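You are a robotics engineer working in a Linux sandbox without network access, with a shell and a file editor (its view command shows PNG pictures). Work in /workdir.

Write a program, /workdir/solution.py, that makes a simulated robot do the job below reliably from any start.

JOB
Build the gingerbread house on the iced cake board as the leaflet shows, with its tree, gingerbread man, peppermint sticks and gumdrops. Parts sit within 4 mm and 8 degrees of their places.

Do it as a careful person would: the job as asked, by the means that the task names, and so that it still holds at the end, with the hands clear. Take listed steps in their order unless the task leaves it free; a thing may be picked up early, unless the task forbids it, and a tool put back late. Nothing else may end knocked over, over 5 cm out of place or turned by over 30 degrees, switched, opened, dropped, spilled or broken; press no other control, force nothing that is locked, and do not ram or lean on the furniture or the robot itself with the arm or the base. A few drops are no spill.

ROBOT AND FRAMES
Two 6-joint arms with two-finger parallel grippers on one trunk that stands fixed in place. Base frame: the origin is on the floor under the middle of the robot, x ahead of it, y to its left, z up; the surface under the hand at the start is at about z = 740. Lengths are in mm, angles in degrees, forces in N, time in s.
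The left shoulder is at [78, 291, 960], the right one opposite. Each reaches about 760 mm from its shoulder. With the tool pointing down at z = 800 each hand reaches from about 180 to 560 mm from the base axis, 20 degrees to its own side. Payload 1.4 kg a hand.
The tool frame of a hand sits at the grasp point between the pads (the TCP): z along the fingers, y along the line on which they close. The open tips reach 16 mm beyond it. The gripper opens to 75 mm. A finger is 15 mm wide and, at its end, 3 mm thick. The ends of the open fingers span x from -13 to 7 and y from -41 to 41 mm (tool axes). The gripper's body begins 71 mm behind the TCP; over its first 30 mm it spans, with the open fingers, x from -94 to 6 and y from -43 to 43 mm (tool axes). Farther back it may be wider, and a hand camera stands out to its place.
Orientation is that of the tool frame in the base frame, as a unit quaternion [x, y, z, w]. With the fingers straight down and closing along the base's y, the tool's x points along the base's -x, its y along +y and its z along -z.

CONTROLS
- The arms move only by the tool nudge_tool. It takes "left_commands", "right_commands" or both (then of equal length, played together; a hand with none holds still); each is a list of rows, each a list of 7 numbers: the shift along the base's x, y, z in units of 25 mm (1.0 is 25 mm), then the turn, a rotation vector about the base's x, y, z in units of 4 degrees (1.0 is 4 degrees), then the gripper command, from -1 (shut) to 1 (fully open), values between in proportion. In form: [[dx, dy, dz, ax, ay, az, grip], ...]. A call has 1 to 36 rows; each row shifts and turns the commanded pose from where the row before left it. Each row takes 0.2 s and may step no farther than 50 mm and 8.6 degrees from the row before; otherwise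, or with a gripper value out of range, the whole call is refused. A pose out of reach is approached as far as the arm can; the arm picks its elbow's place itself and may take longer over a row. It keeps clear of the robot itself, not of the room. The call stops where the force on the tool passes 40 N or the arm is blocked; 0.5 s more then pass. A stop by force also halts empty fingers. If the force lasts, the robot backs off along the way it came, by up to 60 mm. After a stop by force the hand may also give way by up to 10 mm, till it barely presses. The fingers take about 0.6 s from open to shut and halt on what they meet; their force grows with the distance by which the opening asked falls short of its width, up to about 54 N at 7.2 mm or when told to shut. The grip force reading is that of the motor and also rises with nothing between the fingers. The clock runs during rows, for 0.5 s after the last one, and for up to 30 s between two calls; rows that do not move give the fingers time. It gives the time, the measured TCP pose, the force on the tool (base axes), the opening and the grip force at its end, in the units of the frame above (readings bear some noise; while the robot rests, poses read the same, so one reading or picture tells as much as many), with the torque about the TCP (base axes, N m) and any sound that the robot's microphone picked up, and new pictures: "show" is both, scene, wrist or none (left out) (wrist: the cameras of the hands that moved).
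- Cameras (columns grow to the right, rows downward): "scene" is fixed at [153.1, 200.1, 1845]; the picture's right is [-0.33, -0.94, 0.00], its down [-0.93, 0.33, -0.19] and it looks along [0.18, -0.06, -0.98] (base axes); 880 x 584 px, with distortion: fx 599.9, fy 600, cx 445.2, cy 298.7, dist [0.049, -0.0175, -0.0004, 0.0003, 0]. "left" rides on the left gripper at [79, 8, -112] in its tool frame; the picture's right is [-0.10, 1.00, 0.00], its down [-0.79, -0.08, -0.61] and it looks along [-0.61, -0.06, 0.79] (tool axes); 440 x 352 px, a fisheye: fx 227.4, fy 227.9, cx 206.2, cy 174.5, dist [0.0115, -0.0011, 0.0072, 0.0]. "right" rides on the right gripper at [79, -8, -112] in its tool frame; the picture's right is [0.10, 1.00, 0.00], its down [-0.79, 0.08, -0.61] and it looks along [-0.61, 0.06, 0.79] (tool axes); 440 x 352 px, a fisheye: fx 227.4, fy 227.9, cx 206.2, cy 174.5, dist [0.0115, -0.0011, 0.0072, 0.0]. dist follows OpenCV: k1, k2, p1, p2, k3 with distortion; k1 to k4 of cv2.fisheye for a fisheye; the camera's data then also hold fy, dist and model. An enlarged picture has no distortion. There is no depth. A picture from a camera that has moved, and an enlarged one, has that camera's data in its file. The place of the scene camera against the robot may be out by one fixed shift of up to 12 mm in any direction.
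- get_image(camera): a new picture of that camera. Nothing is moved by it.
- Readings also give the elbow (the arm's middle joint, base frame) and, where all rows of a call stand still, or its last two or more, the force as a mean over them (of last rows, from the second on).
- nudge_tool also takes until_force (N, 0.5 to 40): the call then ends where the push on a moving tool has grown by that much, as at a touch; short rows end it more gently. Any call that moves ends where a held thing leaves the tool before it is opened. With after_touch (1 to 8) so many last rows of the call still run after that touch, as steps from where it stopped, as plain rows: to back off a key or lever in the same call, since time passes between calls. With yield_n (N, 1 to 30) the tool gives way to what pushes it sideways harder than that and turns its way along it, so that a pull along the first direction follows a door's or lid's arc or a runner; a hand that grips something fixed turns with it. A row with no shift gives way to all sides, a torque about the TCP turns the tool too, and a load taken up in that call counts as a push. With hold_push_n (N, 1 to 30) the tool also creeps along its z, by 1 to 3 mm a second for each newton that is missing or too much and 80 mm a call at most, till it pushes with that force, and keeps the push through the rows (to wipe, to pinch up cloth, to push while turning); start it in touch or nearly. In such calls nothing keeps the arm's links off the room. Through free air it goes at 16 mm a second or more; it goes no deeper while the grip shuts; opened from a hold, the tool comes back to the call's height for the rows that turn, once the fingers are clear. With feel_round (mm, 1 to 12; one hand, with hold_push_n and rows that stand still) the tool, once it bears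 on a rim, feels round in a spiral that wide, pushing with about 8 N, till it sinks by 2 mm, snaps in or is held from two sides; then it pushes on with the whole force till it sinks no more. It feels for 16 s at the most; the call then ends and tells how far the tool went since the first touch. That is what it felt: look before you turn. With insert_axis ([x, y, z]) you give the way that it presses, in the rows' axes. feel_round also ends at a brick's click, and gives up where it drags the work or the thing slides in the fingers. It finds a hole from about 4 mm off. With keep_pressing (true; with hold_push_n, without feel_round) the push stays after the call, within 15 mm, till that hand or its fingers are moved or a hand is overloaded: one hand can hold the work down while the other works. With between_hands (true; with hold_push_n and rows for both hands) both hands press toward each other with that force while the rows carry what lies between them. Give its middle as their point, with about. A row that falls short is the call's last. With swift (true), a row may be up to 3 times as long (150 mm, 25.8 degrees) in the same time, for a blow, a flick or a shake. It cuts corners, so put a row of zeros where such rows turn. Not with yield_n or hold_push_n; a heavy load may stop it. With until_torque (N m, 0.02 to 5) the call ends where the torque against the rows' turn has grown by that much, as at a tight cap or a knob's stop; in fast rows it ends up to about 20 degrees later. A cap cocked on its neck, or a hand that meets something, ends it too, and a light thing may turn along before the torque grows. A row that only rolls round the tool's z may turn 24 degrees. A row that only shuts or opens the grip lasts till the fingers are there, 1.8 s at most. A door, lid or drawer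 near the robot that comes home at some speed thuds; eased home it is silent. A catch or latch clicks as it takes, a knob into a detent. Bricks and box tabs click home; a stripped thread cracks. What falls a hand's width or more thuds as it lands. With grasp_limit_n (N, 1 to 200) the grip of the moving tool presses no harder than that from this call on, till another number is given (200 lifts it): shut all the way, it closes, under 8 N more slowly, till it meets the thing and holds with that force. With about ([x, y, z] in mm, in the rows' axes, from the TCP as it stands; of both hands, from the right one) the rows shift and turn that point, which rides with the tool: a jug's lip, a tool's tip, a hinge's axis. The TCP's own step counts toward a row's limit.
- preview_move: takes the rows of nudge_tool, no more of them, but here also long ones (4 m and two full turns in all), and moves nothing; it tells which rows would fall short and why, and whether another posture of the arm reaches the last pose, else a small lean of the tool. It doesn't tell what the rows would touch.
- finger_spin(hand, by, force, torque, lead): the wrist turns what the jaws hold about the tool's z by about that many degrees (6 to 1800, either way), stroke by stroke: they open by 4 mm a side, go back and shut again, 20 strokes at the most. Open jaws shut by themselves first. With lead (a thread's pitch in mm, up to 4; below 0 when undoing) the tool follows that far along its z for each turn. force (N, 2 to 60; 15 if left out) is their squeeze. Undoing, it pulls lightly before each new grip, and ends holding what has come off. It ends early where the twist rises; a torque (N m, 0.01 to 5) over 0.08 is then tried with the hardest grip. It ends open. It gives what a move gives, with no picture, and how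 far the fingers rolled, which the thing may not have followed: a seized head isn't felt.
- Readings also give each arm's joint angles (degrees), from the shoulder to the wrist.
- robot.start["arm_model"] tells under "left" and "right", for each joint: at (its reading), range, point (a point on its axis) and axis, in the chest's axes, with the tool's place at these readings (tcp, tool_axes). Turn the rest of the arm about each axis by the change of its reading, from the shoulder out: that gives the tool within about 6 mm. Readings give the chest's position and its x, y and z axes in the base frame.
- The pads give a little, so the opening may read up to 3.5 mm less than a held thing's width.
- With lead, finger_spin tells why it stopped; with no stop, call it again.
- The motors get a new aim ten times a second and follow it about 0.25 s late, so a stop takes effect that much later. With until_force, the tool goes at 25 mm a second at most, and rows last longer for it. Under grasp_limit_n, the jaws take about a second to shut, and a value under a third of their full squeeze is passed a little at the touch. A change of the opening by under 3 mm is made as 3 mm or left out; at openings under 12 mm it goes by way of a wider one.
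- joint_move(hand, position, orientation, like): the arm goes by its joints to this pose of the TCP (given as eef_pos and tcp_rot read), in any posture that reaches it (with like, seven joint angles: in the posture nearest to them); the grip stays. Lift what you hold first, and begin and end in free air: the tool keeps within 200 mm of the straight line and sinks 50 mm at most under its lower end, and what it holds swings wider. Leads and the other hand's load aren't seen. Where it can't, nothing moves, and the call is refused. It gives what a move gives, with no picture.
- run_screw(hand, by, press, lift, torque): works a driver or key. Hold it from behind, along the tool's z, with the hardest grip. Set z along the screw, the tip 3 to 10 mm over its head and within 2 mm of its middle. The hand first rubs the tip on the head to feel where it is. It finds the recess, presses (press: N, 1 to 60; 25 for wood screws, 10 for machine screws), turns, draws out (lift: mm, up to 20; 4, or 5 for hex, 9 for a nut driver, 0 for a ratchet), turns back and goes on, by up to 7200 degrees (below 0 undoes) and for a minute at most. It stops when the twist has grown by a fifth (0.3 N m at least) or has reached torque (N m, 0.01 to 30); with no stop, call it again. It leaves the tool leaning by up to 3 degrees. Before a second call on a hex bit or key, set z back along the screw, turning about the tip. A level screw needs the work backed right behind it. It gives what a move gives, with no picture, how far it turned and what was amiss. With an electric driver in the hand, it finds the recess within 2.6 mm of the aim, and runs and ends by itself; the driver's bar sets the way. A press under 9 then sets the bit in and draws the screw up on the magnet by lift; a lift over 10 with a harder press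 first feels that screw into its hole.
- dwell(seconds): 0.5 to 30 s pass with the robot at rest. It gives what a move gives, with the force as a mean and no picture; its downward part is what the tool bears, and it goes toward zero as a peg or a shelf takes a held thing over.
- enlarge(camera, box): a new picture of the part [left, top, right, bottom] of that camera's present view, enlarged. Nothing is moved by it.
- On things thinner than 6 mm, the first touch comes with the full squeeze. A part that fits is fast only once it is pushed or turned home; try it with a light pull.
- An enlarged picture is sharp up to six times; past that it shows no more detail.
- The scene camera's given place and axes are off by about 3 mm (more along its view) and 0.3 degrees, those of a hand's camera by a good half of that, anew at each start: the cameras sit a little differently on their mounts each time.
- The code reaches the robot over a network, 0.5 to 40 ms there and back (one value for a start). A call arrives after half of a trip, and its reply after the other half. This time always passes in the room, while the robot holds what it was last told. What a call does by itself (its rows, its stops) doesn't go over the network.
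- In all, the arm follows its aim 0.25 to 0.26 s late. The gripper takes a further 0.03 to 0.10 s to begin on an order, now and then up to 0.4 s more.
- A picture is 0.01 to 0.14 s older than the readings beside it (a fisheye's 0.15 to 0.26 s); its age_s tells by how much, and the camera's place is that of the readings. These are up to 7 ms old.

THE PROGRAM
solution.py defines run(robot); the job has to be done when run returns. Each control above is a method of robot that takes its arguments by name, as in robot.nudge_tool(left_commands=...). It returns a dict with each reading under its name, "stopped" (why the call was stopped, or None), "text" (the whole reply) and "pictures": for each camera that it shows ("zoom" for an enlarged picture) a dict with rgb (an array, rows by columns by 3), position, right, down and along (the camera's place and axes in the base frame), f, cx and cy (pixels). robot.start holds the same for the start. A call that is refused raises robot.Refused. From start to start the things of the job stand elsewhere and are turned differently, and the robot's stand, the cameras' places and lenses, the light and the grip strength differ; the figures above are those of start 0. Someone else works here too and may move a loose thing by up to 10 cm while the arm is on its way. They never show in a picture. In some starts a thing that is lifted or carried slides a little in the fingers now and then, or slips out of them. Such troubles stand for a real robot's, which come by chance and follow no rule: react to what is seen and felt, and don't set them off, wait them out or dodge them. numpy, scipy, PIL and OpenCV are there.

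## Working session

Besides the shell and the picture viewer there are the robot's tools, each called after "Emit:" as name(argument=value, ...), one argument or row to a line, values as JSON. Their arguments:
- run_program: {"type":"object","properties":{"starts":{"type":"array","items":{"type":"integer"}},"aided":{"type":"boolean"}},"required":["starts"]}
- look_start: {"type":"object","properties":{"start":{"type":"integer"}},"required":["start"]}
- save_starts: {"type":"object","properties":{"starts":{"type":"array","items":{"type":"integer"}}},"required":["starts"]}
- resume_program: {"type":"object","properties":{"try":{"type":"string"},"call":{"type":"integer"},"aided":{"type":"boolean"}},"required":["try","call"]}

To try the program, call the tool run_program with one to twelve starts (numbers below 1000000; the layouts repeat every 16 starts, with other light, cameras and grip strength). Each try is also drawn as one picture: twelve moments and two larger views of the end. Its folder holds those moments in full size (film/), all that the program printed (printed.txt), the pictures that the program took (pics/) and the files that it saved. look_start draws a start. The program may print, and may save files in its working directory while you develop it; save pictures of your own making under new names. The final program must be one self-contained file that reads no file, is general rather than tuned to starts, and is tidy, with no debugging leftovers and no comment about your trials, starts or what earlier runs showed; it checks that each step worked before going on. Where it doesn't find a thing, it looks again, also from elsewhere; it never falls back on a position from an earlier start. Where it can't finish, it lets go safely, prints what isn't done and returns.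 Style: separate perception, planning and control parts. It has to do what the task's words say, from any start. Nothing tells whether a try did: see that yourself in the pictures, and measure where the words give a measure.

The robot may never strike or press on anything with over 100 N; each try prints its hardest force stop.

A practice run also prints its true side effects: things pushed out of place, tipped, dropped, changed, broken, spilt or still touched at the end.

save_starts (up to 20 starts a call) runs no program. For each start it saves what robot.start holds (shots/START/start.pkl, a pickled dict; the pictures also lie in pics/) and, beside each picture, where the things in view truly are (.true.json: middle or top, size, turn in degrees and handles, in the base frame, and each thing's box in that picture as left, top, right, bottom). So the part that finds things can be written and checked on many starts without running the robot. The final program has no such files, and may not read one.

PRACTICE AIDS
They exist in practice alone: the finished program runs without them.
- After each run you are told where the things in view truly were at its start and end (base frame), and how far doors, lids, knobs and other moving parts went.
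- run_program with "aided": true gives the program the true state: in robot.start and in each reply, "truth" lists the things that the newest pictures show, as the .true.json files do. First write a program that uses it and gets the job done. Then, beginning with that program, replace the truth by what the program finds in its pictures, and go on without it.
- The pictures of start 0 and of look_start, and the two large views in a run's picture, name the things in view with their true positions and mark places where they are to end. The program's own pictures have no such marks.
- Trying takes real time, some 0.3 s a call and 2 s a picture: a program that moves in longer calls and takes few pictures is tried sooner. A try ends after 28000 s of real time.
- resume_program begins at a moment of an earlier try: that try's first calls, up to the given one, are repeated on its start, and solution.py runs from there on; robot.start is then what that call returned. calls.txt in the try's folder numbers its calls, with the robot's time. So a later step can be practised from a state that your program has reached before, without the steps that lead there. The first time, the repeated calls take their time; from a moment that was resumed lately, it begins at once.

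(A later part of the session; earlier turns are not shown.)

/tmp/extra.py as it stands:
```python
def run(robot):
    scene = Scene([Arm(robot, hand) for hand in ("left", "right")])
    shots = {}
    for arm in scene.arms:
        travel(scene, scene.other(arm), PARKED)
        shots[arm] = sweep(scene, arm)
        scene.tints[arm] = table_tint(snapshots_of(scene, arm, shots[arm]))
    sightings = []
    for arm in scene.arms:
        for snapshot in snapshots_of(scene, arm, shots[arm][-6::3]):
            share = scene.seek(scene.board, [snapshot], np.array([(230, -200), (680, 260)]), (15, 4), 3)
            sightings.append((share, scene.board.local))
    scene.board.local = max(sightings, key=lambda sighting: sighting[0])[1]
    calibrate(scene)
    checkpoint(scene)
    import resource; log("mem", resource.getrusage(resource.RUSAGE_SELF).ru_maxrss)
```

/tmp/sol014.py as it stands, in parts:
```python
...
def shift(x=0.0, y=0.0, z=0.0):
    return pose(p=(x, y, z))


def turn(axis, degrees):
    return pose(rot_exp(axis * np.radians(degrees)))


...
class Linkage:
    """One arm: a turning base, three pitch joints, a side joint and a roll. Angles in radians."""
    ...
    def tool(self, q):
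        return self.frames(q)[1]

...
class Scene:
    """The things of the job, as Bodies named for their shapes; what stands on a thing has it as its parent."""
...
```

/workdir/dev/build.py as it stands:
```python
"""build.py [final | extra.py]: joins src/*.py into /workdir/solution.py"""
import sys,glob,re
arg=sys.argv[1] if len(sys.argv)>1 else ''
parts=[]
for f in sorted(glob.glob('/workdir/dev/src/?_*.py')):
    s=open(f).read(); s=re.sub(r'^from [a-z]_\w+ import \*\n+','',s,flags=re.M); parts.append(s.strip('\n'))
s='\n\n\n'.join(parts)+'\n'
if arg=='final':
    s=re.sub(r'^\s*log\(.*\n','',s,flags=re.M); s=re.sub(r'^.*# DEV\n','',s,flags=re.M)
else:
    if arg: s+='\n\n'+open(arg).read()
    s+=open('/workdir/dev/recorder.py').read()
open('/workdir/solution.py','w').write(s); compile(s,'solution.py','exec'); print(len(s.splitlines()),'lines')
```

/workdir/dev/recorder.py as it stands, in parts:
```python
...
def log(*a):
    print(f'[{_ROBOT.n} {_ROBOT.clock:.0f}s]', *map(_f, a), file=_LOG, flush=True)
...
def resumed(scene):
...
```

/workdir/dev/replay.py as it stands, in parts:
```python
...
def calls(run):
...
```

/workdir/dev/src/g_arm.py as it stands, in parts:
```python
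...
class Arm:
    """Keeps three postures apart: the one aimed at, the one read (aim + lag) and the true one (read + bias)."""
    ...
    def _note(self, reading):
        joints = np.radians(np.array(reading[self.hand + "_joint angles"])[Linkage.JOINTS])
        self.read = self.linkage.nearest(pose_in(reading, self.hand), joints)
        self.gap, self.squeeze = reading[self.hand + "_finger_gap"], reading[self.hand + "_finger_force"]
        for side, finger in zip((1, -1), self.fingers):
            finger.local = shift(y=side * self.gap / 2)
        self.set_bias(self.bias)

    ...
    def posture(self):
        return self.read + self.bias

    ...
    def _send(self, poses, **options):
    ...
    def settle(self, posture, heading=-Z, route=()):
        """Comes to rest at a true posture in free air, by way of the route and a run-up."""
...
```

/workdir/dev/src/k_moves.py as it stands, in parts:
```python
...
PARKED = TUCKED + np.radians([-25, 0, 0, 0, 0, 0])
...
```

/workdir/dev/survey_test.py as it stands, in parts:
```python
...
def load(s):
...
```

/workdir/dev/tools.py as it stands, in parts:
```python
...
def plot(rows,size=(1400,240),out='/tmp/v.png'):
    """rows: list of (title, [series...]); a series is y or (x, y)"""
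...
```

```bash
cd /workdir/dev; cat > /tmp/a.py <<'E'
from tools import *
from replay import *
from l_handle import *
o=pickle.load(open('/workdir/runs/021_start32/out.pkl','rb'))
d,C=calls('021_start32'); C=[c for c in C if c[1]=='nudge_tool'][-len(o):]
print(C[5][3]['text'])
print({k:v for k,v in C[5][3].items() if k not in('text','pictures')})
A=np.array([x[1] for x in o]); R=np.array([x[2] for x in o])
J=np.array([c[3]['left_joint angles'] for c in C])[:,[0,1,3,4,5,6]]
st=pickle.load(open('/workdir/shots/0/start.pkl','rb'))
s=pickle.load(open(sorted(glob.glob('/workdir/runs/019_start32/state_*.pkl'))[0],'rb'))['start']
L=Linkage(s,'left'); print(np.degrees(L.crook),L.lengths,L.wrist_to_tcp)
P=np.array([c[3]['left_eef_pos'] for c in C]); TA=L.tool(np.radians(A))[:,:3,3]; TJ=L.tool(np.radians(J))[:,:3,3]
print('pose - fk(joints)',(P-TJ).mean(0),(P-TJ).std(0)); print((R-J).mean(0),(R-J).std(0))
plot([(f'j{j}: aim, joint reading (black), from pose (red)',[A[:,j],J[:,j],R[:,j]]) for j in range(4)]+[('pos - aim x,y,z',list((P-TA).T))],size=(1400,200))
E
./py /tmp/a.py
```

```text
clock: 13.4
left_eef_pos: [436.7, -64.3, 895.8]
left_tcp_rot: [0.085, 0.973, 0.004, 0.216]
left_wrist_force: [-2.8, 3.2, -0.8]
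left_ft_torque: [-0.03, -0.01, -0.04]
left_finger_gap: 75.0
left_finger_force: 0.0
left_joint angles: [46.7, 52.1, 0.0, 48.7, 60.3, 106.6, 33.9]
left_elbow: [217.0, 134.1, 1121.9]
right_eef_pos: [220.6, -373.9, 1080.8]
right_tcp_rot: [0.209, 0.96, -0.04, 0.182]
right_wrist_force: [0.5, -0.1, 0.4]
right_ft_torque: [0.02, -0.01, 0.02]
right_finger_gap: 75.0
right_finger_force: 0.0
right_joint angles: [-24.8, -25.0, 0.0, 100.1, 83.4, 89.9, -0.2]
right_elbow: [-22.9, -261.9, 1198.9]
left joints allow a turn about the tool's z of: [150.0, -80.0]
chest position: [0.1, -0.2, 959.7]
chest axes: [[1.0, 0.0, 0.0], [0.0, 1.0, 0.0], [0.0, 0.0, 1.0]]
{'stopped': None, 'clock': 13.4, 'left_eef_pos': [436.7, -64.3, 895.8], 'left_tcp_rot': [0.085, 0.973, 0.004, 0.216], 'left_wrist_force': [-2.8, 3.2, -0.8], 'left_ft_torque': [-0.03, -0.01, -0.04], 'left_finger_gap': 75.0, 'left_finger_force': 0.0, 'left_joint angles': [46.7, 52.1, 0.0, 48.7, 60.3, 106.6, 33.9], 'left_elbow': [217.0, 134.1, 1121.9], 'right_eef_pos': [220.6, -373.9, 1080.8], 'right_tcp_rot': [0.209, 0.96, -0.04, 0.182], 'right_wrist_force': [0.5, -0.1, 0.4], 'right_ft_torque': [0.02, -0.01, 0.02], 'right_finger_gap': 75.0, 'right_finger_force': 0.0, 'right_joint angles': [-24.8, -25.0, 0.0, 100.1, 83.4, 89.9, -0.2], 'right_elbow': [-22.9, -261.9, 1198.9], "left joints allow a turn about the tool's z of": [150.0, -80.0], 'chest position': [0.1, -0.2, 959.7], 'chest axes': [[1.0, 0.0, 0.0], [0.0, 1.0, 0.0], [0.0, 0.0, 1.0]]}
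13.752807930384941 [264.02526394 252.20089215  73.97049885] [4.40827215e+01 9.13060885e-03 1.66315981e+02]
pose - fk(joints) [ 0.03626943 -0.07026251  0.03663763] [0.22744067 0.26001246 0.3115654 ]
[ 0.00078606  0.01480906 -0.03369878  0.00977842 -0.00558084 -0.00263049] [0.034979   0.09046219 0.16545645 0.13668955 0.05987123 0.05740368]
```

View /tmp/v.png

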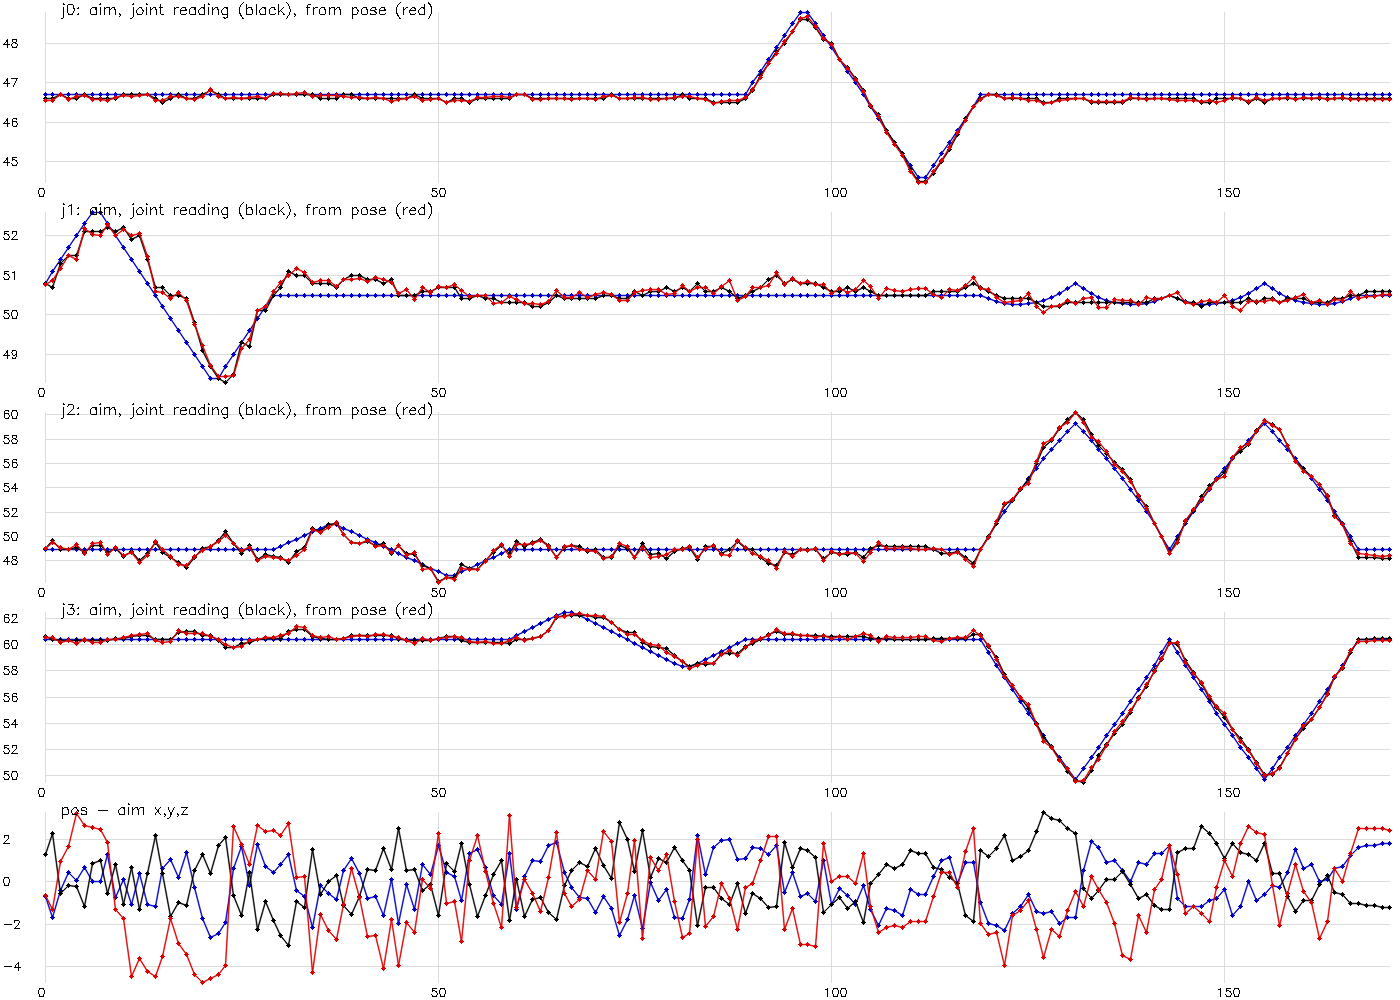

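```bash
cd /workdir/dev; cat >> /tmp/a.py <<'E'
np.set_printoptions(suppress=True,precision=2,linewidth=200)
M=0.7*J+0.3*R
T=L.tool(np.radians(M)); TA4=L.tool(np.radians(A))
h=np.radians(-A[:,0]); e=(T[:,:3,3]-TA); rad=e[:,0]*np.cos(h)+e[:,1]*np.sin(h); tan=-e[:,0]*np.sin(h)+e[:,1]*np.cos(h)
pit=(M-A)[:,1:4].sum(1)
for k in range(28,120): print(k,o[k][0],'aim',A[k,:4],'lag',(J-A)[k],'rad %.1f z %.1f pitch %.2f'%(rad[k],e[k,2],pit[k]),C[k][3]['left_wrist_force'], round(C[k][3]['clock']-C[k-1][3]['clock'],1))
E
./py /tmp/a.py | tail -92
```

```text
28 j1 aim [46.7 50.2 48.9 60.4] lag [-0.1 -0.1 -0.4  0.1 -0.3 -0.3] rad 1.1 z 2.7 pitch -0.38 [0.7, -0.1, 1.7] 0.7
29 j1 aim [46.7 50.5 48.9 60.4] lag [ 0.   0.  -0.5  0.1 -0.3 -0.3] rad 1.5 z 2.4 pitch -0.40 [-2.7, 1.5, 0.2] 0.7
30 j2 aim [46.7 50.5 49.2 60.4] lag [ 0.   0.2 -0.9  0.1 -0.3 -0.2] rad 2.7 z 2.6 pitch -0.55 [-2.7, 0.6, -0.1] 0.8
31 j2 aim [46.7 50.5 49.5 60.4] lag [ 0.   0.6 -1.6  0.6 -0.3 -0.2] rad 3.0 z 2.6 pitch -0.43 [-2.2, 3.2, -0.2] 0.7
32 j2 aim [46.7 50.5 49.8 60.4] lag [ 0.   0.5 -1.   0.8 -0.3 -0.2] rad 0.1 z 0.1 pitch 0.30 [1.8, -1.3, 0.7] 0.7
33 j2 aim [46.7 50.5 50.1 60.4] lag [ 0.   0.5 -1.   0.8 -0.3 -0.2] rad 0.1 z 0.1 pitch 0.29 [-0.9, 0.4, 0.0] 0.8
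34 j2 aim [46.7 50.5 50.4 60.4] lag [ 0.   0.3  0.3  0.2 -0.3 -0.2] rad -2.5 z -4.4 pitch 0.82 [3.2, -2.5, 1.1] 0.7
35 j2 aim [46.7 50.5 50.7 60.4] lag [-0.1  0.3 -0.3  0.1 -0.3 -0.3] rad 0.3 z -1.3 pitch 0.12 [-0.3, -0.7, -1.1] 0.7
36 j2 aim [46.7 50.5 51.  60.4] lag [-0.1  0.3 -0.   0.  -0.3 -0.3] rad -0.4 z -2.6 pitch 0.31 [2.7, -3.5, -0.2] 0.8
37 j2 aim [46.7 50.5 51.  60.4] lag [-0.1  0.2  0.1  0.  -0.3 -0.3] rad -0.8 z -2.5 pitch 0.31 [2.0, -3.2, 0.4] 0.7
38 j2 aim [46.7 50.5 50.7 60.4] lag [ 0.   0.4 -0.5  0.1 -0.3 -0.3] rad 1.1 z -1.1 pitch -0.01 [-1.8, 1.3, -1.4] 0.8
39 j2 aim [46.7 50.5 50.4 60.4] lag [ 0.   0.5 -0.9  0.3 -0.3 -0.3] rad 1.7 z 0.1 pitch -0.14 [1.5, -1.6, -0.3] 0.7
40 j2 aim [46.7 50.5 50.1 60.4] lag [-0.1  0.5 -0.7  0.3 -0.3 -0.3] rad 0.8 z -1.0 pitch 0.09 [-1.7, 2.9, -1.6] 0.7
41 j2 aim [46.7 50.5 49.8 60.4] lag [-0.1  0.4 -0.2  0.3 -0.3 -0.3] rad -1.0 z -2.7 pitch 0.49 [3.1, -3.1, 0.7] 0.8
42 j2 aim [46.7 50.5 49.5 60.4] lag [-0.1  0.4 -0.2  0.3 -0.3 -0.3] rad -1.0 z -2.7 pitch 0.49 [-1.3, 1.1, -1.6] 0.8
43 j2 aim [46.7 50.5 49.2 60.4] lag [-0.1  0.3  0.2  0.3 -0.3 -0.3] rad -2.4 z -4.0 pitch 0.80 [0.8, 0.0, -0.7] 0.7
44 j2 aim [46.7 50.5 48.9 60.4] lag [-0.1  0.4 -0.3  0.3 -0.3 -0.3] rad -0.5 z -2.1 pitch 0.36 [1.5, -1.8, 0.1] 0.9
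45 j2 aim [46.7 50.5 48.6 60.4] lag [-0.1  0.   0.7  0.1 -0.3 -0.3] rad -3.2 z -3.9 pitch 0.81 [3.6, -3.4, 1.4] 0.7
46 j2 aim [46.7 50.5 48.3 60.4] lag [-0.1  0.   0.3 -0.1 -0.3 -0.3] rad -0.8 z -1.7 pitch 0.20 [-1.5, 0.8, -0.4] 0.7
47 j2 aim [46.7 50.5 48.  60.4] lag [ 0.   0.   0.5 -0.1 -0.3 -0.2] rad -1.5 z -2.6 pitch 0.36 [2.4, -2.7, 1.1] 0.8
48 j2 aim [46.7 50.5 47.7 60.4] lag [-0.1  0.1 -0.1 -0.1 -0.3 -0.2] rad 0.7 z -0.2 pitch -0.11 [-0.1, -0.9, 0.5] 0.7
49 j2 aim [46.7 50.5 47.4 60.4] lag [-0.1  0.1 -0.  -0.1 -0.3 -0.2] rad 0.3 z -0.7 pitch -0.02 [-0.1, -0.4, -0.4] 0.7
50 j2 aim [46.7 50.5 47.1 60.4] lag [-0.1  0.2 -0.8  0.1 -0.3 -0.3] rad 2.3 z 2.3 pitch -0.50 [-2.4, 3.0, -0.6] 0.8
51 j2 aim [46.7 50.5 46.8 60.4] lag [-0.2  0.2 -0.2  0.2 -0.3 -0.3] rad -0.4 z -1.0 pitch 0.19 [-0.5, -0.3, 1.0] 0.7
52 j2 aim [46.7 50.5 46.8 60.4] lag [-0.1  0.2 -0.2  0.2 -0.3 -0.2] rad -0.3 z -1.0 pitch 0.19 [-0.4, 1.5, -0.8] 0.7
53 j2 aim [46.7 50.5 47.1 60.4] lag [-0.1 -0.1  0.6 -0.1 -0.3 -0.2] rad -1.8 z -2.5 pitch 0.45 [3.1, -4.0, 1.3] 0.8
54 j2 aim [46.7 50.5 47.4 60.4] lag [-0.2 -0.1 -0.  -0.2 -0.3 -0.3] rad 0.8 z 1.0 pitch -0.31 [-0.6, 0.1, 0.6] 0.7
55 j2 aim [46.7 50.5 47.7 60.4] lag [-0.1  0.  -0.4 -0.2 -0.3 -0.2] rad 2.2 z 2.2 pitch -0.60 [-1.0, 1.3, -0.2] 0.8
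56 j2 aim [46.7 50.5 48.  60.4] lag [-0.1 -0.1 -0.  -0.2 -0.3 -0.2] rad 0.9 z 0.8 pitch -0.29 [-2.3, 2.9, -0.6] 0.7
57 j2 aim [46.7 50.5 48.3 60.4] lag [-0.1 -0.1  0.4 -0.2 -0.3 -0.2] rad -0.7 z -1.1 pitch 0.08 [1.7, -2.3, 1.3] 0.7
58 j2 aim [46.7 50.5 48.6 60.4] lag [-0.1 -0.2  0.7 -0.2 -0.3 -0.3] rad -1.7 z -1.9 pitch 0.28 [2.6, -2.4, 1.1] 0.8
59 j2 aim [46.7 50.5 48.9 60.4] lag [-0.1 -0.2 -0.3 -0.3 -0.3 -0.3] rad 2.4 z 3.4 pitch -0.75 [-2.8, 2.8, 0.3] 0.7
60 j3 aim [46.7 50.5 48.9 60.7] lag [ 0.  -0.2  0.7 -0.3 -0.3 -0.2] rad -1.2 z -1.6 pitch 0.19 [1.9, -1.7, 0.3] 0.7
61 j3 aim [46.7 50.5 48.9 61. ] lag [ 0.  -0.2  0.3 -0.6 -0.3 -0.2] rad 1.4 z 0.4 pitch -0.49 [-1.6, 1.5, 0.3] 0.9
62 j3 aim [46.7 50.5 48.9 61.3] lag [-0.1 -0.3  0.6 -0.8 -0.3 -0.3] rad 1.2 z -0.1 pitch -0.49 [1.6, -2.0, -0.6] 0.7
63 j3 aim [46.7 50.5 48.9 61.6] lag [-0.1 -0.3  0.9 -1.  -0.3 -0.3] rad 0.9 z -1.4 pitch -0.41 [2.0, -2.5, -0.1] 0.8
64 j3 aim [46.7 50.5 48.9 61.9] lag [-0.1 -0.2  0.4 -0.8 -0.3 -0.3] rad 2.0 z 0.2 pitch -0.62 [-0.7, 0.3, -0.5] 0.7
65 j3 aim [46.7 50.5 48.9 62.2] lag [-0.1  0.  -0.6 -0.1 -0.3 -0.3] rad 2.6 z 2.8 pitch -0.67 [-3.1, 3.2, -0.9] 0.7
66 j3 aim [46.7 50.5 48.9 62.5] lag [-0.1 -0.1  0.2 -0.3 -0.3 -0.3] rad 0.4 z -0.2 pitch -0.19 [1.8, -1.4, 0.2] 0.8
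67 j3 aim [46.7 50.5 48.9 62.5] lag [-0.1 -0.1  0.4 -0.3 -0.3 -0.3] rad -0.4 z -1.1 pitch 0.02 [1.7, -2.5, 0.4] 0.7
68 j3 aim [46.7 50.5 48.9 62.2] lag [-0.1 -0.1  0.3  0.  -0.3 -0.3] rad -1.2 z -0.8 pitch 0.23 [-1.1, 1.6, -0.4] 0.7
69 j3 aim [46.7 50.5 48.9 61.9] lag [-0.1 -0.1 -0.1  0.3 -0.3 -0.3] rad -1.0 z 0.9 pitch 0.12 [1.2, 0.0, 0.0] 0.8
70 j3 aim [46.7 50.5 48.9 61.6] lag [-0.1 -0.1 -0.   0.5 -0.3 -0.3] rad -2.1 z 0.3 pitch 0.42 [2.4, -1.1, 0.1] 0.7
71 j3 aim [46.7 50.5 48.9 61.3] lag [-0.1  0.  -0.6  0.8 -0.3 -0.3] rad -1.1 z 2.4 pitch 0.20 [-0.6, 0.1, -0.1] 0.7
72 j3 aim [46.7 50.5 48.9 61. ] lag [ 0.   0.  -0.6  0.7 -0.3 -0.3] rad -0.8 z 2.3 pitch 0.13 [-3.1, 3.3, 0.0] 0.8
73 j3 aim [46.7 50.5 48.9 60.7] lag [-0.1 -0.1  0.4  0.5 -0.3 -0.2] rad -3.7 z -1.8 pitch 0.80 [1.7, -1.8, 0.7] 0.7
74 j3 aim [46.7 50.5 48.9 60.4] lag [-0.1 -0.1  0.1  0.5 -0.3 -0.2] rad -2.5 z -0.3 pitch 0.51 [1.2, -2.1, 0.1] 0.7
75 j3 aim [46.7 50.5 48.9 60.1] lag [-0.1  0.1 -0.6  0.8 -0.3 -0.2] rad -1.1 z 1.6 pitch 0.26 [-2.2, 3.5, -1.0] 0.9
76 j3 aim [46.7 50.5 48.9 59.8] lag [-0.1  0.   0.5  0.4 -0.3 -0.2] rad -3.5 z -3.0 pitch 0.89 [2.9, -3.2, 0.7] 0.7
77 j3 aim [46.7 50.5 48.9 59.5] lag [-0.1  0.1 -0.4  0.4 -0.3 -0.2] rad -0.3 z 0.9 pitch 0.10 [-3.1, 1.8, -0.4] 0.7
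78 j3 aim [46.7 50.5 48.9 59.2] lag [-0.1  0.1 -0.3  0.6 -0.3 -0.2] rad -1.5 z 0.2 pitch 0.40 [0.8, -1.4, 0.1] 0.8
79 j3 aim [46.7 50.5 48.9 58.9] lag [-0.1  0.2 -0.7  0.8 -0.3 -0.2] rad -0.9 z 1.1 pitch 0.26 [-2.2, 2.5, -1.3] 0.7
80 j3 aim [46.7 50.5 48.9 58.6] lag [-0.1  0.1 -0.1  0.6 -0.3 -0.2] rad -2.3 z -1.0 pitch 0.59 [0.0, 0.6, -0.8] 0.8
81 j3 aim [46.7 50.5 48.9 58.3] lag [ 0.   0.2  0.1  0.4 -0.3 -0.2] rad -2.2 z -2.8 pitch 0.68 [2.1, -1.8, 0.5] 0.7
82 j3 aim [46.7 50.5 48.9 58.3] lag [-0.1  0.1  0.2  0.  -0.3 -0.2] rad -0.9 z -2.2 pitch 0.30 [1.1, -2.1, 0.3] 0.7
83 j3 aim [46.7 50.5 48.9 58.6] lag [-0.1  0.3 -0.8  0.  -0.3 -0.2] rad 2.8 z 1.7 pitch -0.55 [-2.3, 0.5, 0.4] 1.0
84 j3 aim [46.7 50.5 48.9 58.9] lag [-0.1  0.1  0.3 -0.4 -0.3 -0.2] rad 0.4 z -2.2 pitch 0.01 [3.4, -2.2, -0.1] 0.7
85 j3 aim [46.7 50.5 48.9 59.2] lag [-0.2  0.1  0.3 -0.6 -0.3 -0.2] rad 1.2 z -1.9 pitch -0.23 [1.3, -2.7, 0.8] 0.7
86 j3 aim [46.7 50.5 48.9 59.5] lag [-0.2  0.2 -0.3 -0.2 -0.3 -0.2] rad 1.7 z -0.1 pitch -0.31 [-1.9, 1.6, -1.5] 0.8
87 j3 aim [46.7 50.5 48.9 59.8] lag [-0.2  0.1 -0.  -0.5 -0.3 -0.2] rad 1.9 z -0.6 pitch -0.37 [1.7, -2.7, 1.0] 0.8
88 j3 aim [46.7 50.5 48.9 60.1] lag [-0.2 -0.1  0.7 -0.8 -0.3 -0.2] rad 0.7 z -2.2 pitch -0.22 [1.9, -3.1, 0.4] 0.7
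89 j3 aim [46.7 50.5 48.9 60.4] lag [-0.1  0.   0.1 -0.5 -0.3 -0.2] rad 1.7 z -0.2 pitch -0.42 [-1.7, 1.8, -1.0] 0.8
90 j0 aim [47.  50.5 48.9 60.4] lag [-0.2  0.1 -0.  -0.3 -0.3 -0.2] rad 1.2 z -0.5 pitch -0.22 [-1.9, 3.0, -0.4] 0.7
91 j0 aim [47.3 50.5 48.9 60.4] lag [-0.1  0.2 -0.6  0.  -0.3 -0.2] rad 1.9 z 1.2 pitch -0.37 [-2.0, 2.5, -1.2] 0.7
92 j0 aim [47.6 50.5 48.9 60.4] lag [-0.1  0.4 -1.1  0.4 -0.3 -0.2] rad 2.0 z 1.9 pitch -0.31 [-2.3, 2.6, -0.1] 0.9
93 j0 aim [47.9 50.5 48.9 60.4] lag [-0.1  0.5 -1.3  0.6 -0.3 -0.2] rad 1.9 z 1.9 pitch -0.20 [-2.1, 2.4, -1.6] 0.8
94 j0 aim [48.2 50.5 48.9 60.4] lag [-0.2  0.3 -0.2  0.4 -0.3 -0.2] rad -1.4 z -2.1 pitch 0.53 [1.4, -2.9, 0.0] 0.8
95 j0 aim [48.5 50.5 48.9 60.4] lag [-0.2  0.4 -0.4  0.4 -0.3 -0.2] rad -0.5 z -1.7 pitch 0.37 [-1.1, 1.8, -0.7] 0.7
96 j0 aim [48.8 50.5 48.9 60.4] lag [-0.2  0.3 -0.   0.3 -0.3 -0.2] rad -1.7 z -3.0 pitch 0.59 [2.5, -2.9, 0.8] 0.7
97 j0 aim [48.8 50.5 48.9 60.4] lag [-0.2  0.3 -0.   0.3 -0.3 -0.2] rad -1.6 z -3.0 pitch 0.60 [2.7, -2.7, 1.1] 0.8
98 j0 aim [48.5 50.5 48.9 60.4] lag [-0.1  0.3 -0.   0.3 -0.3 -0.2] rad -1.6 z -3.0 pitch 0.58 [1.7, -2.8, 0.9] 0.7
99 j0 aim [48.2 50.5 48.9 60.4] lag [-0.1  0.2 -0.7  0.2 -0.3 -0.2] rad 1.6 z 1.7 pitch -0.30 [-0.9, 0.5, -1.1] 0.9
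100 j0 aim [47.9 50.5 48.9 60.4] lag [ 0.1  0.1 -0.2  0.2 -0.3 -0.2] rad -0.1 z -0.1 pitch 0.07 [0.7, -1.5, 0.5] 0.8
101 j0 aim [47.6 50.5 48.9 60.4] lag [ 0.   0.1 -0.3  0.2 -0.3 -0.2] rad 0.2 z 0.4 pitch -0.00 [1.2, -2.1, 0.2] 0.8
102 j0 aim [47.3 50.5 48.9 60.4] lag [ 0.1  0.2 -0.4  0.2 -0.3 -0.2] rad 0.5 z 0.1 pitch -0.03 [-2.4, 2.3, -0.9] 0.7
103 j0 aim [47.  50.5 48.9 60.4] lag [ 0.1  0.1 -0.2  0.2 -0.3 -0.2] rad -0.1 z -0.1 pitch 0.10 [0.8, -0.5, 0.9] 0.8
104 j0 aim [46.7 50.5 48.9 60.4] lag [ 0.1  0.2 -0.6  0.2 -0.3 -0.2] rad 1.3 z 1.2 pitch -0.17 [-1.4, 1.0, -0.1] 0.7
105 j0 aim [46.4 50.5 48.9 60.4] lag [ 0.   0.1  0.1  0.1 -0.3 -0.2] rad -0.9 z -1.5 pitch 0.31 [2.0, -2.7, -0.2] 0.7
106 j0 aim [46.1 50.5 48.9 60.4] lag [ 0.1  0.   0.4  0.1 -0.3 -0.2] rad -1.9 z -2.3 pitch 0.46 [1.7, -2.4, 0.1] 0.8
107 j0 aim [45.8 50.5 48.9 60.4] lag [-0.   0.   0.3  0.1 -0.3 -0.2] rad -1.6 z -1.9 pitch 0.42 [2.3, -2.2, 0.5] 0.7
108 j0 aim [45.5 50.5 48.9 60.4] lag [ 0.   0.   0.3  0.  -0.3 -0.2] rad -1.3 z -1.8 pitch 0.33 [0.7, -1.5, 0.3] 0.7
109 j0 aim [45.2 50.5 48.9 60.4] lag [ 0.   0.   0.3  0.  -0.3 -0.2] rad -1.3 z -1.8 pitch 0.35 [1.8, -1.5, 1.0] 0.8
110 j0 aim [44.9 50.5 48.9 60.4] lag [-0.1  0.   0.3  0.  -0.3 -0.2] rad -1.3 z -1.7 pitch 0.33 [-0.7, 0.7, -1.0] 0.7
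111 j0 aim [44.6 50.5 48.9 60.4] lag [-0.1  0.   0.3  0.  -0.3 -0.3] rad -1.3 z -1.7 pitch 0.33 [1.2, -2.2, -0.2] 0.7
112 j0 aim [44.6 50.5 48.9 60.4] lag [-0.1  0.   0.3  0.  -0.3 -0.3] rad -1.3 z -1.7 pitch 0.33 [0.9, -1.7, 0.5] 0.8
113 j0 aim [44.9 50.5 48.9 60.4] lag [-0.2  0.1 -0.   0.1 -0.3 -0.2] rad -0.5 z -1.0 pitch 0.16 [-2.0, 2.0, -0.4] 0.7
114 j0 aim [45.2 50.5 48.9 60.4] lag [-0.2  0.1 -0.3  0.1 -0.3 -0.2] rad 0.4 z 0.5 pitch -0.12 [-0.3, -0.2, -0.1] 0.7
115 j0 aim [45.5 50.5 48.9 60.4] lag [-0.2  0.1 -0.3  0.1 -0.3 -0.2] rad 0.6 z 0.5 pitch -0.10 [0.7, 0.0, 0.0] 0.8
116 j0 aim [45.8 50.5 48.9 60.4] lag [-0.1  0.1 -0.1  0.1 -0.3 -0.2] rad -0.1 z -0.5 pitch 0.08 [0.8, -1.0, -0.1] 0.7
117 j0 aim [46.1 50.5 48.9 60.4] lag [ 0.   0.2 -0.6  0.1 -0.3 -0.2] rad 1.7 z 1.3 pitch -0.30 [-2.9, 2.3, 0.0] 0.7
118 j0 aim [46.4 50.5 48.9 60.4] lag [ 0.   0.3 -1.1  0.4 -0.3 -0.2] rad 2.1 z 2.6 pitch -0.35 [-3.0, 3.1, -1.1] 0.8
119 j0 aim [46.7 50.5 48.9 60.4] lag [-0.1  0.2 -0.   0.4 -0.3 -0.2] rad -1.9 z -2.1 pitch 0.58 [2.4, -2.8, 0.5] 0.7
```

```bash
cd /workdir/dev; head -3 /workdir/runs/021_start32/log.txt; grep STATE /workdir/runs/019_start32/log.txt
cat > /tmp/x.py <<'E'
def run(robot):
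    import pickle
    scene = Scene([Arm(robot, hand) for hand in ("left", "right")]); resumed(scene)
    arm = scene.arms[0]; out = []
    def go(Ts, tag, **o):
        arm._send(list(Ts), **o); out.append((tag, _ROBOT.n, arm.aim.copy()))
    scene.arms[1].settle(PARKED); q = np.radians([46.7, 50.5, 48.9, 60.4, 106.9, 34.3]); T = arm.linkage.tool(q)
    arm.settle(q); go([T], 'first')
    tan = np.array([0.73, 0.69, 0])
    for d in (0.003, 0.03, 0.3, 1.0):
        for k in range(10): go([shift(*(tan * d * (1 - k % 2))) @ T], f'tan{d}')
    for d in (0.01, 0.1, 1.0):
        for k in range(10): go([T @ turn(Z, d * (1 - k % 2))], f'roll{d}')
    for k in range(10): go([shift(*(tan * 1.0 * (1 - k % 2))) @ T] * 6, 'hold6')
    for k in range(10): go([shift(*(tan * 1.0 * (1 - k % 2))) @ T], 'swift', swift=True)
    for k in range(10): go([shift(*(tan * 1.0 * (1 - k % 2))) @ T], 'until', until_force=30)
    pickle.dump(out, open('out.pkl', 'wb'))
E
./py build.py /tmp/x.py
```

```text
[80 172s] STATE 80 cpu 50.07
[113 230s] STATE 113 cpu 60.33
[148 285s] STATE 148 cpu 69.22
[182 340s] STATE 182 cpu 80.57
1988 lines
```

```bash
head -5 /workdir/runs/021_start32/calls.txt; cat /workdir/runs/021_start32/log.txt | head -3; sed -n 78,83p /workdir/runs/021_start32/calls.txt
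```

```text
1 4.6 s nudge_tool
2 9.0 s nudge_tool
3 9.7 s nudge_tool
4 10.4 s nudge_tool
5 11.2 s nudge_tool
78 66.0 s nudge_tool
79 66.7 s nudge_tool
80 67.4 s nudge_tool
81 68.2 s nudge_tool
82 68.9 s nudge_tool
83 69.7 s nudge_tool
```

Emit:
run_program(
  starts=[32],
)

```text
start 32: the program ran to its end; ended at 94 s after 103 calls; force stops 0; side effects: none; picture: runs/022_start32/film.png
truly, at the start (base frame, mm): iced cake board middle [421.0, 13.0, 752.0], turned 173.0 degrees; gingerbread wall middle [360.0, 250.0, 779.0], turned -95.0 degrees; doorway gable middle [463.0, 241.0, 801.0], turned -95.0 degrees; tree half middle [487.0, 419.0, 789.0], turned -97.0 degrees; gingerbread roof middle [351.0, -426.0, 752.0], turned -160.0 degrees; gingerbread wall middle [411.0, 246.0, 779.0], turned -95.0 degrees; window gable middle [515.0, 237.0, 801.0], turned -95.0 degrees; tree half middle [539.0, 412.0, 789.0], turned -97.0 degrees; gingerbread roof middle [395.0, -206.0, 752.0], turned 1.0 degrees; gingerbread door cookie middle [384.0, 432.0, 773.0], turned -97.0 degrees; gingerbread man middle [436.0, 426.0, 778.0], turned -97.0 degrees; gingerbread chimney middle [479.0, -453.0, 763.0], turned -34.0 degrees; peppermint stick middle [478.0, -202.0, 775.0], turned -91.0 degrees; peppermint stick middle [478.0, -242.0, 775.0], turned -91.0 degrees; red gumdrop middle [288.0, -185.0, 750.0], turned -28.0 degrees; green gumdrop middle [467.0, -304.0, 750.0], turned -119.0 degrees
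truly, at the end (base frame, mm): iced cake board middle [421.0, 13.0, 752.0], turned 173.0 degrees; gingerbread wall middle [360.0, 250.0, 779.0], turned -95.0 degrees; doorway gable middle [463.0, 241.0, 801.0], turned -95.0 degrees; tree half middle [487.0, 419.0, 789.0], turned -97.0 degrees; gingerbread roof middle [351.0, -426.0, 752.0], turned -160.0 degrees; gingerbread wall middle [411.0, 246.0, 779.0], turned -95.0 degrees; window gable middle [515.0, 237.0, 801.0], turned -95.0 degrees; tree half middle [539.0, 412.0, 789.0], turned -97.0 degrees; gingerbread roof middle [395.0, -206.0, 752.0], turned 1.0 degrees; gingerbread door cookie middle [384.0, 432.0, 773.0], turned -97.0 degrees; gingerbread man middle [436.0, 426.0, 778.0], turned -97.0 degrees; gingerbread chimney middle [479.0, -453.0, 763.0], turned -34.0 degrees; peppermint stick middle [478.0, -202.0, 775.0], turned -91.0 degrees; peppermint stick middle [478.0, -242.0, 775.0], turned -91.0 degrees; red gumdrop middle [288.0, -185.0, 750.0], turned -28.0 degrees; green gumdrop middle [467.0, -304.0, 750.0], turned -119.0 degrees
```

```bash
cd /workdir/dev; cat > /tmp/a.py <<'E'
from tools import *
from replay import *
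from l_handle import *
o=pickle.load(open('/workdir/runs/022_start32/out.pkl','rb'))
d,C=calls('022_start32'); C={c[0]:c for c in C}
last=None
for tag,n,T in o:
    r=C[n][3]; J=np.array(r['left_joint angles'])[[1,3,4]]-(50.5,48.9,60.4); F=np.dot(r['left_wrist_force'],(0.686,-0.728,0))
    if tag!=last: print('\n'+tag,end=': '); last=tag
    print('(%.1f %.1f %.1f|%.1f)'%(*J,F),end=' ')
E
./py /tmp/a.py
```

```text
first: (0.3 -1.0 1.1|-2.9) 
tan0.003: (0.3 -1.0 1.1|-3.5) (0.3 -1.1 1.1|-3.5) (0.3 -1.1 1.1|-3.5) (0.3 -1.1 1.1|-2.6) (0.3 -1.1 1.1|-2.7) (0.3 -1.1 1.1|-1.6) (0.3 -1.1 1.1|-3.2) (0.3 -1.1 1.1|-2.3) (0.3 -1.1 1.1|-2.3) (0.3 -1.1 1.1|-2.7) 
tan0.03: (0.3 -1.1 1.1|-2.7) (0.3 -1.1 1.1|-2.5) (0.3 -1.1 1.1|-3.0) (0.3 -1.1 1.1|-0.8) (0.3 -1.1 1.1|-2.0) (0.3 -1.1 1.1|-2.9) (0.3 -1.1 1.1|-1.4) (0.3 -1.1 1.1|-1.6) (0.3 -1.1 1.0|-0.7) (0.3 -1.1 1.0|-1.9) 
tan0.3: (0.3 -0.9 1.0|2.0) (0.2 -0.5 0.9|2.4) (0.2 -0.4 0.8|3.9) (0.3 -0.8 0.9|-3.3) (0.3 -0.8 0.9|-3.7) (0.3 -0.6 0.8|1.8) (0.4 -1.2 0.9|-4.3) (0.4 -1.2 0.9|-4.0) (0.4 -1.2 0.9|-4.1) (0.4 -1.1 0.9|0.5) 
tan1.0: (0.4 -1.1 0.9|-0.9) (0.4 -1.1 0.9|-1.2) (0.4 -1.1 0.8|0.5) (0.4 -1.0 0.8|1.4) (0.4 -1.0 0.8|1.5) (0.4 -0.9 0.8|1.8) (0.4 -0.6 0.8|2.5) (0.3 -0.4 0.6|2.1) (0.3 -0.4 0.6|1.1) (0.4 -0.4 0.6|-1.6) 
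roll0.01: (0.4 -0.4 0.6|-0.5) (0.4 -0.4 0.6|-0.0) (0.4 -0.4 0.6|0.1) (0.4 -0.4 0.6|0.6) (0.4 -0.4 0.6|0.0) (0.0 0.8 0.1|3.9) (0.0 0.6 0.1|-0.9) (0.1 0.4 0.1|-0.7) (0.1 0.4 0.1|-1.1) (0.1 0.2 0.1|-2.1) 
roll0.1: (0.1 0.2 0.1|-1.8) (0.1 0.2 0.1|-1.5) (0.1 0.2 0.1|-2.1) (0.1 -0.4 0.1|-3.3) (0.2 -0.4 0.1|-2.5) (0.2 -0.4 0.1|-1.8) (0.1 -0.2 0.1|2.4) (0.1 -0.2 0.1|-0.3) (0.0 0.4 0.1|2.4) (0.0 0.4 0.1|2.3) 
roll1.0: (0.1 0.2 0.1|-2.3) (0.0 0.2 0.1|2.4) (0.1 -0.2 0.1|-2.0) (0.0 0.2 0.0|1.0) (0.4 -1.1 0.2|-3.6) (0.3 -0.5 0.2|1.1) (0.2 -0.2 0.2|3.2) (0.0 0.6 0.1|3.7) (0.1 0.3 0.1|-0.6) (0.2 -0.6 0.2|-3.6) 
hold6: (0.1 -0.2 0.2|2.5) (0.1 -0.3 0.2|-2.4) (0.1 -0.1 0.2|1.7) (0.1 -0.1 0.2|-0.4) (0.1 -0.1 0.2|-0.8) (0.1 -0.2 0.2|-1.1) (0.1 -0.1 0.2|-0.3) (0.2 -0.8 0.2|-3.7) (0.2 -0.8 0.2|-3.3) (0.2 -0.3 0.2|-1.0) 
swift: (0.2 -0.3 0.2|-0.4) (0.2 -0.3 0.2|-3.3) (0.2 -0.4 0.2|-4.1) (0.2 -0.6 0.2|-4.3) (0.2 -0.5 0.2|1.2) (0.2 -0.7 0.2|-4.2) (0.2 -0.7 0.2|-0.8) (0.1 -0.2 0.2|2.0) (0.2 -0.3 0.2|0.7) (0.2 -0.2 0.2|0.3) 
until: (0.2 -0.2 0.2|1.3) (0.2 -0.2 0.2|0.3) (0.2 -0.2 0.2|1.2) (0.3 -1.0 0.3|-4.6) (0.2 -0.8 0.3|0.5) (0.2 -0.8 0.3|-1.7) (0.2 -0.8 0.3|-1.4) (0.2 -0.8 0.3|-0.9) (0.2 -0.5 0.3|1.7) (0.1 -0.2 0.3|3.1) 
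```

```bash
cd /workdir/dev; cat > /tmp/x.py <<'E'
def run(robot):
    import pickle
    scene = Scene([Arm(robot, hand) for hand in ("left", "right")]); resumed(scene)
    arm = scene.arms[0]; out = []
    def go(Ts, tag, **o):
        arm._send(list(Ts), **o); out.append((tag, _ROBOT.n, arm.aim.copy()))
    scene.arms[1].settle(PARKED)
    tan = np.array([0.73, 0.69, 0])
    for name, q in (('A', [46.7, 50.5, 48.9, 60.4, 90, 0]), ('B', [46.7, 40, 65, 55, 106.9, 34.3]), ('C', [46.7, 25, 90, 50, 106.9, 34.3]), ('D', [46.7, 57, 35, 65, 106.9, 34.3])):
        q = np.radians(q); T = arm.linkage.tool(q)
        arm.settle(q); go([T], name + ' first')
        for k in range(12): go([shift(*(tan * (1 - k % 2))) @ T], name + ' tan')
        for k in range(12):
            G = shift(*(tan * 2 * (1 - k % 2))) @ T
            try:
                r = robot.joint_move(hand='left', position=G[:3, 3].tolist(), orientation=Rotation.from_matrix(G[:3, :3]).as_quat().tolist())
                arm._note(r); arm.aim = G; out.append((name + ' joint', _ROBOT.n, G))
            except robot.Refused as e: log('refused', e)
        go([arm.aim], name + ' after')
    pickle.dump(out, open('out.pkl', 'wb'))
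E
./py build.py /tmp/x.py
cat > /tmp/a.py <<'E'
from tools import *
from replay import *
from l_handle import *
run=sys.argv[1]
o=pickle.load(open(f'/workdir/runs/{run}/out.pkl','rb'))
d,C=calls(run); L=Linkage(C[0][3],'left'); C={c[0]:c for c in C}
last=None
for tag,n,T in o:
    r=C[n][3]; J=np.array(r['left_joint angles'])[[1,3,4]]-np.degrees(L.posture(T))[1:4]; F=np.dot(r['left_wrist_force'],(0.686,-0.728,0))
    if tag!=last: print('\n'+tag,end=': '); last=tag
    print('(%.1f %.1f %.1f|%.0f %.1fs)'%(*J,F,r['clock']-C[n-1][3]['clock']),end=' ')
E
```

```text
1991 lines
```

Emit:
run_program(
  starts=[32],
)

```text
start 32: the program ran to its end; ended at 96 s after 109 calls; force stops 0; side effects: none; picture: runs/023_start32/film.png
truly, at the start (base frame, mm): iced cake board middle [421.0, 13.0, 752.0], turned 173.0 degrees; gingerbread wall middle [360.0, 250.0, 779.0], turned -95.0 degrees; doorway gable middle [463.0, 241.0, 801.0], turned -95.0 degrees; tree half middle [487.0, 419.0, 789.0], turned -97.0 degrees; gingerbread roof middle [351.0, -426.0, 752.0], turned -160.0 degrees; gingerbread wall middle [411.0, 246.0, 779.0], turned -95.0 degrees; window gable middle [515.0, 237.0, 801.0], turned -95.0 degrees; tree half middle [539.0, 412.0, 789.0], turned -97.0 degrees; gingerbread roof middle [395.0, -206.0, 752.0], turned 1.0 degrees; gingerbread door cookie middle [384.0, 432.0, 773.0], turned -97.0 degrees; gingerbread man middle [436.0, 426.0, 778.0], turned -97.0 degrees; gingerbread chimney middle [479.0, -453.0, 763.0], turned -34.0 degrees; peppermint stick middle [478.0, -202.0, 775.0], turned -91.0 degrees; peppermint stick middle [478.0, -242.0, 775.0], turned -91.0 degrees; red gumdrop middle [288.0, -185.0, 750.0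], turned -28.0 degrees; green gumdrop middle [467.0, -304.0, 750.0], turned -119.0 degrees
truly, at the end (base frame, mm): iced cake board middle [421.0, 13.0, 752.0], turned 173.0 degrees; gingerbread wall middle [360.0, 250.0, 779.0], turned -95.0 degrees; doorway gable middle [463.0, 241.0, 801.0], turned -95.0 degrees; tree half middle [487.0, 419.0, 789.0], turned -97.0 degrees; gingerbread roof middle [351.0, -426.0, 752.0], turned -160.0 degrees; gingerbread wall middle [411.0, 246.0, 779.0], turned -95.0 degrees; window gable middle [515.0, 237.0, 801.0], turned -95.0 degrees; tree half middle [539.0, 412.0, 789.0], turned -97.0 degrees; gingerbread roof middle [395.0, -206.0, 752.0], turned 1.0 degrees; gingerbread door cookie middle [384.0, 432.0, 773.0], turned -97.0 degrees; gingerbread man middle [436.0, 426.0, 778.0], turned -97.0 degrees; gingerbread chimney middle [479.0, -453.0, 763.0], turned -34.0 degrees; peppermint stick middle [478.0, -202.0, 775.0], turned -91.0 degrees; peppermint stick middle [478.0, -242.0, 775.0], turned -91.0 degrees; red gumdrop middle [288.0, -185.0, 750.0], turned -28.0 degrees; green gumdrop middle [467.0, -304.0, 750.0], turned -119.0 degrees
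```

```bash
cd /workdir/dev; ./py /tmp/a.py 023_start32; cat ../runs/023_start32/log.txt | head
```

```text
A first: (0.2 -0.2 0.3|2 0.8s) 
A tan: (0.1 0.2 0.2|3 0.7s) (0.1 0.5 -0.1|3 0.7s) (0.1 0.5 -0.2|-2 0.8s) (0.1 0.4 -0.1|-1 0.7s) (0.1 0.4 -0.2|0 0.7s) (0.1 0.4 -0.2|1 0.8s) (-0.2 1.0 -0.2|4 0.7s) (-0.2 1.1 -0.3|5 0.8s) (-0.2 1.1 -0.3|3 0.7s) (-0.2 1.2 -0.5|2 0.8s) (-0.1 0.8 -0.5|-2 0.8s) (-0.1 0.8 -0.5|-2 0.7s) 
A joint: (-0.1 0.6 -0.5|-2 0.7s) (-0.2 0.6 -0.5|-0 0.8s) (-0.2 0.6 -0.5|1 0.7s) (-0.2 0.6 -0.5|2 0.7s) (-0.2 0.6 -0.5|1 0.8s) (-0.2 0.6 -0.5|2 0.7s) (-0.2 0.6 -0.5|1 0.7s) (-0.2 0.6 -0.5|3 0.8s) (-0.2 0.7 -0.5|1 0.7s) (-0.2 0.7 -0.5|2 0.7s) (-0.2 0.7 -0.5|3 0.8s) (-0.2 0.7 -0.5|3 0.7s) 
A after: (-0.2 0.7 -0.5|2 0.8s) 
B first: (0.0 -0.3 0.5|-4 0.7s) 
B tan: (0.0 -0.3 0.5|-3 0.8s) (0.3 -0.7 0.5|-3 0.7s) (0.3 -0.8 0.5|-2 0.7s) (0.2 -0.3 0.5|1 0.8s) (0.2 0.1 0.4|3 0.7s) (0.2 0.2 0.3|3 0.7s) (0.1 0.2 0.3|4 0.8s) (0.1 0.2 0.3|-0 0.7s) (0.2 -0.0 0.3|-1 0.7s) (0.2 -0.4 0.3|-2 0.8s) (0.2 -0.3 0.3|2 0.7s) (0.2 -0.3 0.3|-2 0.7s) 
B joint: (0.2 -0.2 0.4|1 0.8s) (0.2 -0.3 0.3|-2 0.7s) (0.2 -0.0 0.4|1 0.7s) (0.1 -0.0 0.3|1 0.8s) (0.1 -0.0 0.4|2 0.7s) (0.2 -0.1 0.3|-2 0.7s) (0.2 -0.1 0.4|-0 0.8s) (0.2 -0.1 0.3|-0 0.7s) (0.2 -0.1 0.4|-1 0.8s) (0.2 -0.1 0.3|0 0.7s) (0.2 -0.1 0.4|-1 0.7s) (0.2 -0.1 0.3|-1 0.8s) 
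B after: (0.2 -0.1 0.3|-0 0.7s) 
C first: (0.0 -0.1 -0.3|-2 0.8s) 
C tan: (0.0 -0.3 0.1|-3 0.7s) (0.0 -0.3 0.0|-2 0.8s) (0.0 -0.3 0.1|-3 0.7s) (0.0 -0.3 0.0|-2 0.7s) (0.0 -0.3 0.1|-1 0.8s) (0.0 -0.3 0.0|-1 0.7s) (0.0 -0.1 0.1|1 0.7s) (0.0 -0.1 0.0|-1 0.8s) (0.1 -0.1 0.1|-2 0.7s) (0.1 -0.2 0.0|-3 0.7s) (0.1 -0.2 0.1|-2 0.8s) (0.0 -0.1 0.0|1 0.7s) 
C joint: (0.0 -0.1 0.1|-0 0.7s) (0.0 -0.1 0.0|-2 0.8s) (0.0 -0.1 0.1|0 0.7s) (0.0 -0.1 0.0|-2 0.7s) (0.0 -0.1 0.1|0 0.8s) (0.0 -0.2 0.0|-2 0.7s) (0.0 -0.1 0.1|0 0.8s) (0.0 -0.1 0.0|-2 0.7s) (0.0 -0.1 0.1|0 0.7s) (0.0 -0.1 0.0|-1 0.8s) (0.0 -0.1 0.1|1 0.7s) (0.0 -0.1 0.0|-2 0.7s) 
C after: (0.0 -0.2 0.0|-2 0.8s) 
D first: (0.6 -0.5 -0.2|-1 0.7s) 
D tan: (0.4 -0.0 -0.1|4 0.8s) (0.2 0.3 -0.2|1 0.9s) (0.1 0.6 -0.1|5 0.7s) (0.1 0.6 -0.2|2 0.8s) (0.2 0.3 -0.0|-1 0.7s) (0.2 0.2 -0.1|-0 0.7s) (0.2 0.1 -0.0|-2 0.8s) (0.3 -0.7 0.0|-1 0.7s) (0.4 -1.0 0.2|-5 0.8s) (0.3 -1.0 0.1|-1 0.7s) (0.3 -0.8 0.2|2 0.7s) (0.3 -0.8 0.1|1 0.8s) 
D joint: (0.2 -0.5 0.2|3 0.7s) (0.2 -0.2 0.1|3 0.8s) (0.2 -0.2 0.2|3 0.7s) (0.2 -0.0 0.1|2 0.7s) (0.3 -0.9 0.2|-3 0.8s) (0.3 -0.4 0.1|-3 0.7s) (0.2 -0.2 0.2|2 0.7s) (0.2 0.1 0.1|1 0.8s) (0.2 -0.1 0.2|2 0.7s) (0.3 -0.5 0.1|-3 0.7s) (0.2 -0.4 0.2|2 0.8s) (0.3 -0.4 0.1|-3 0.7s) 
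D after: (0.2 0.1 0.1|0 0.7s) 
```

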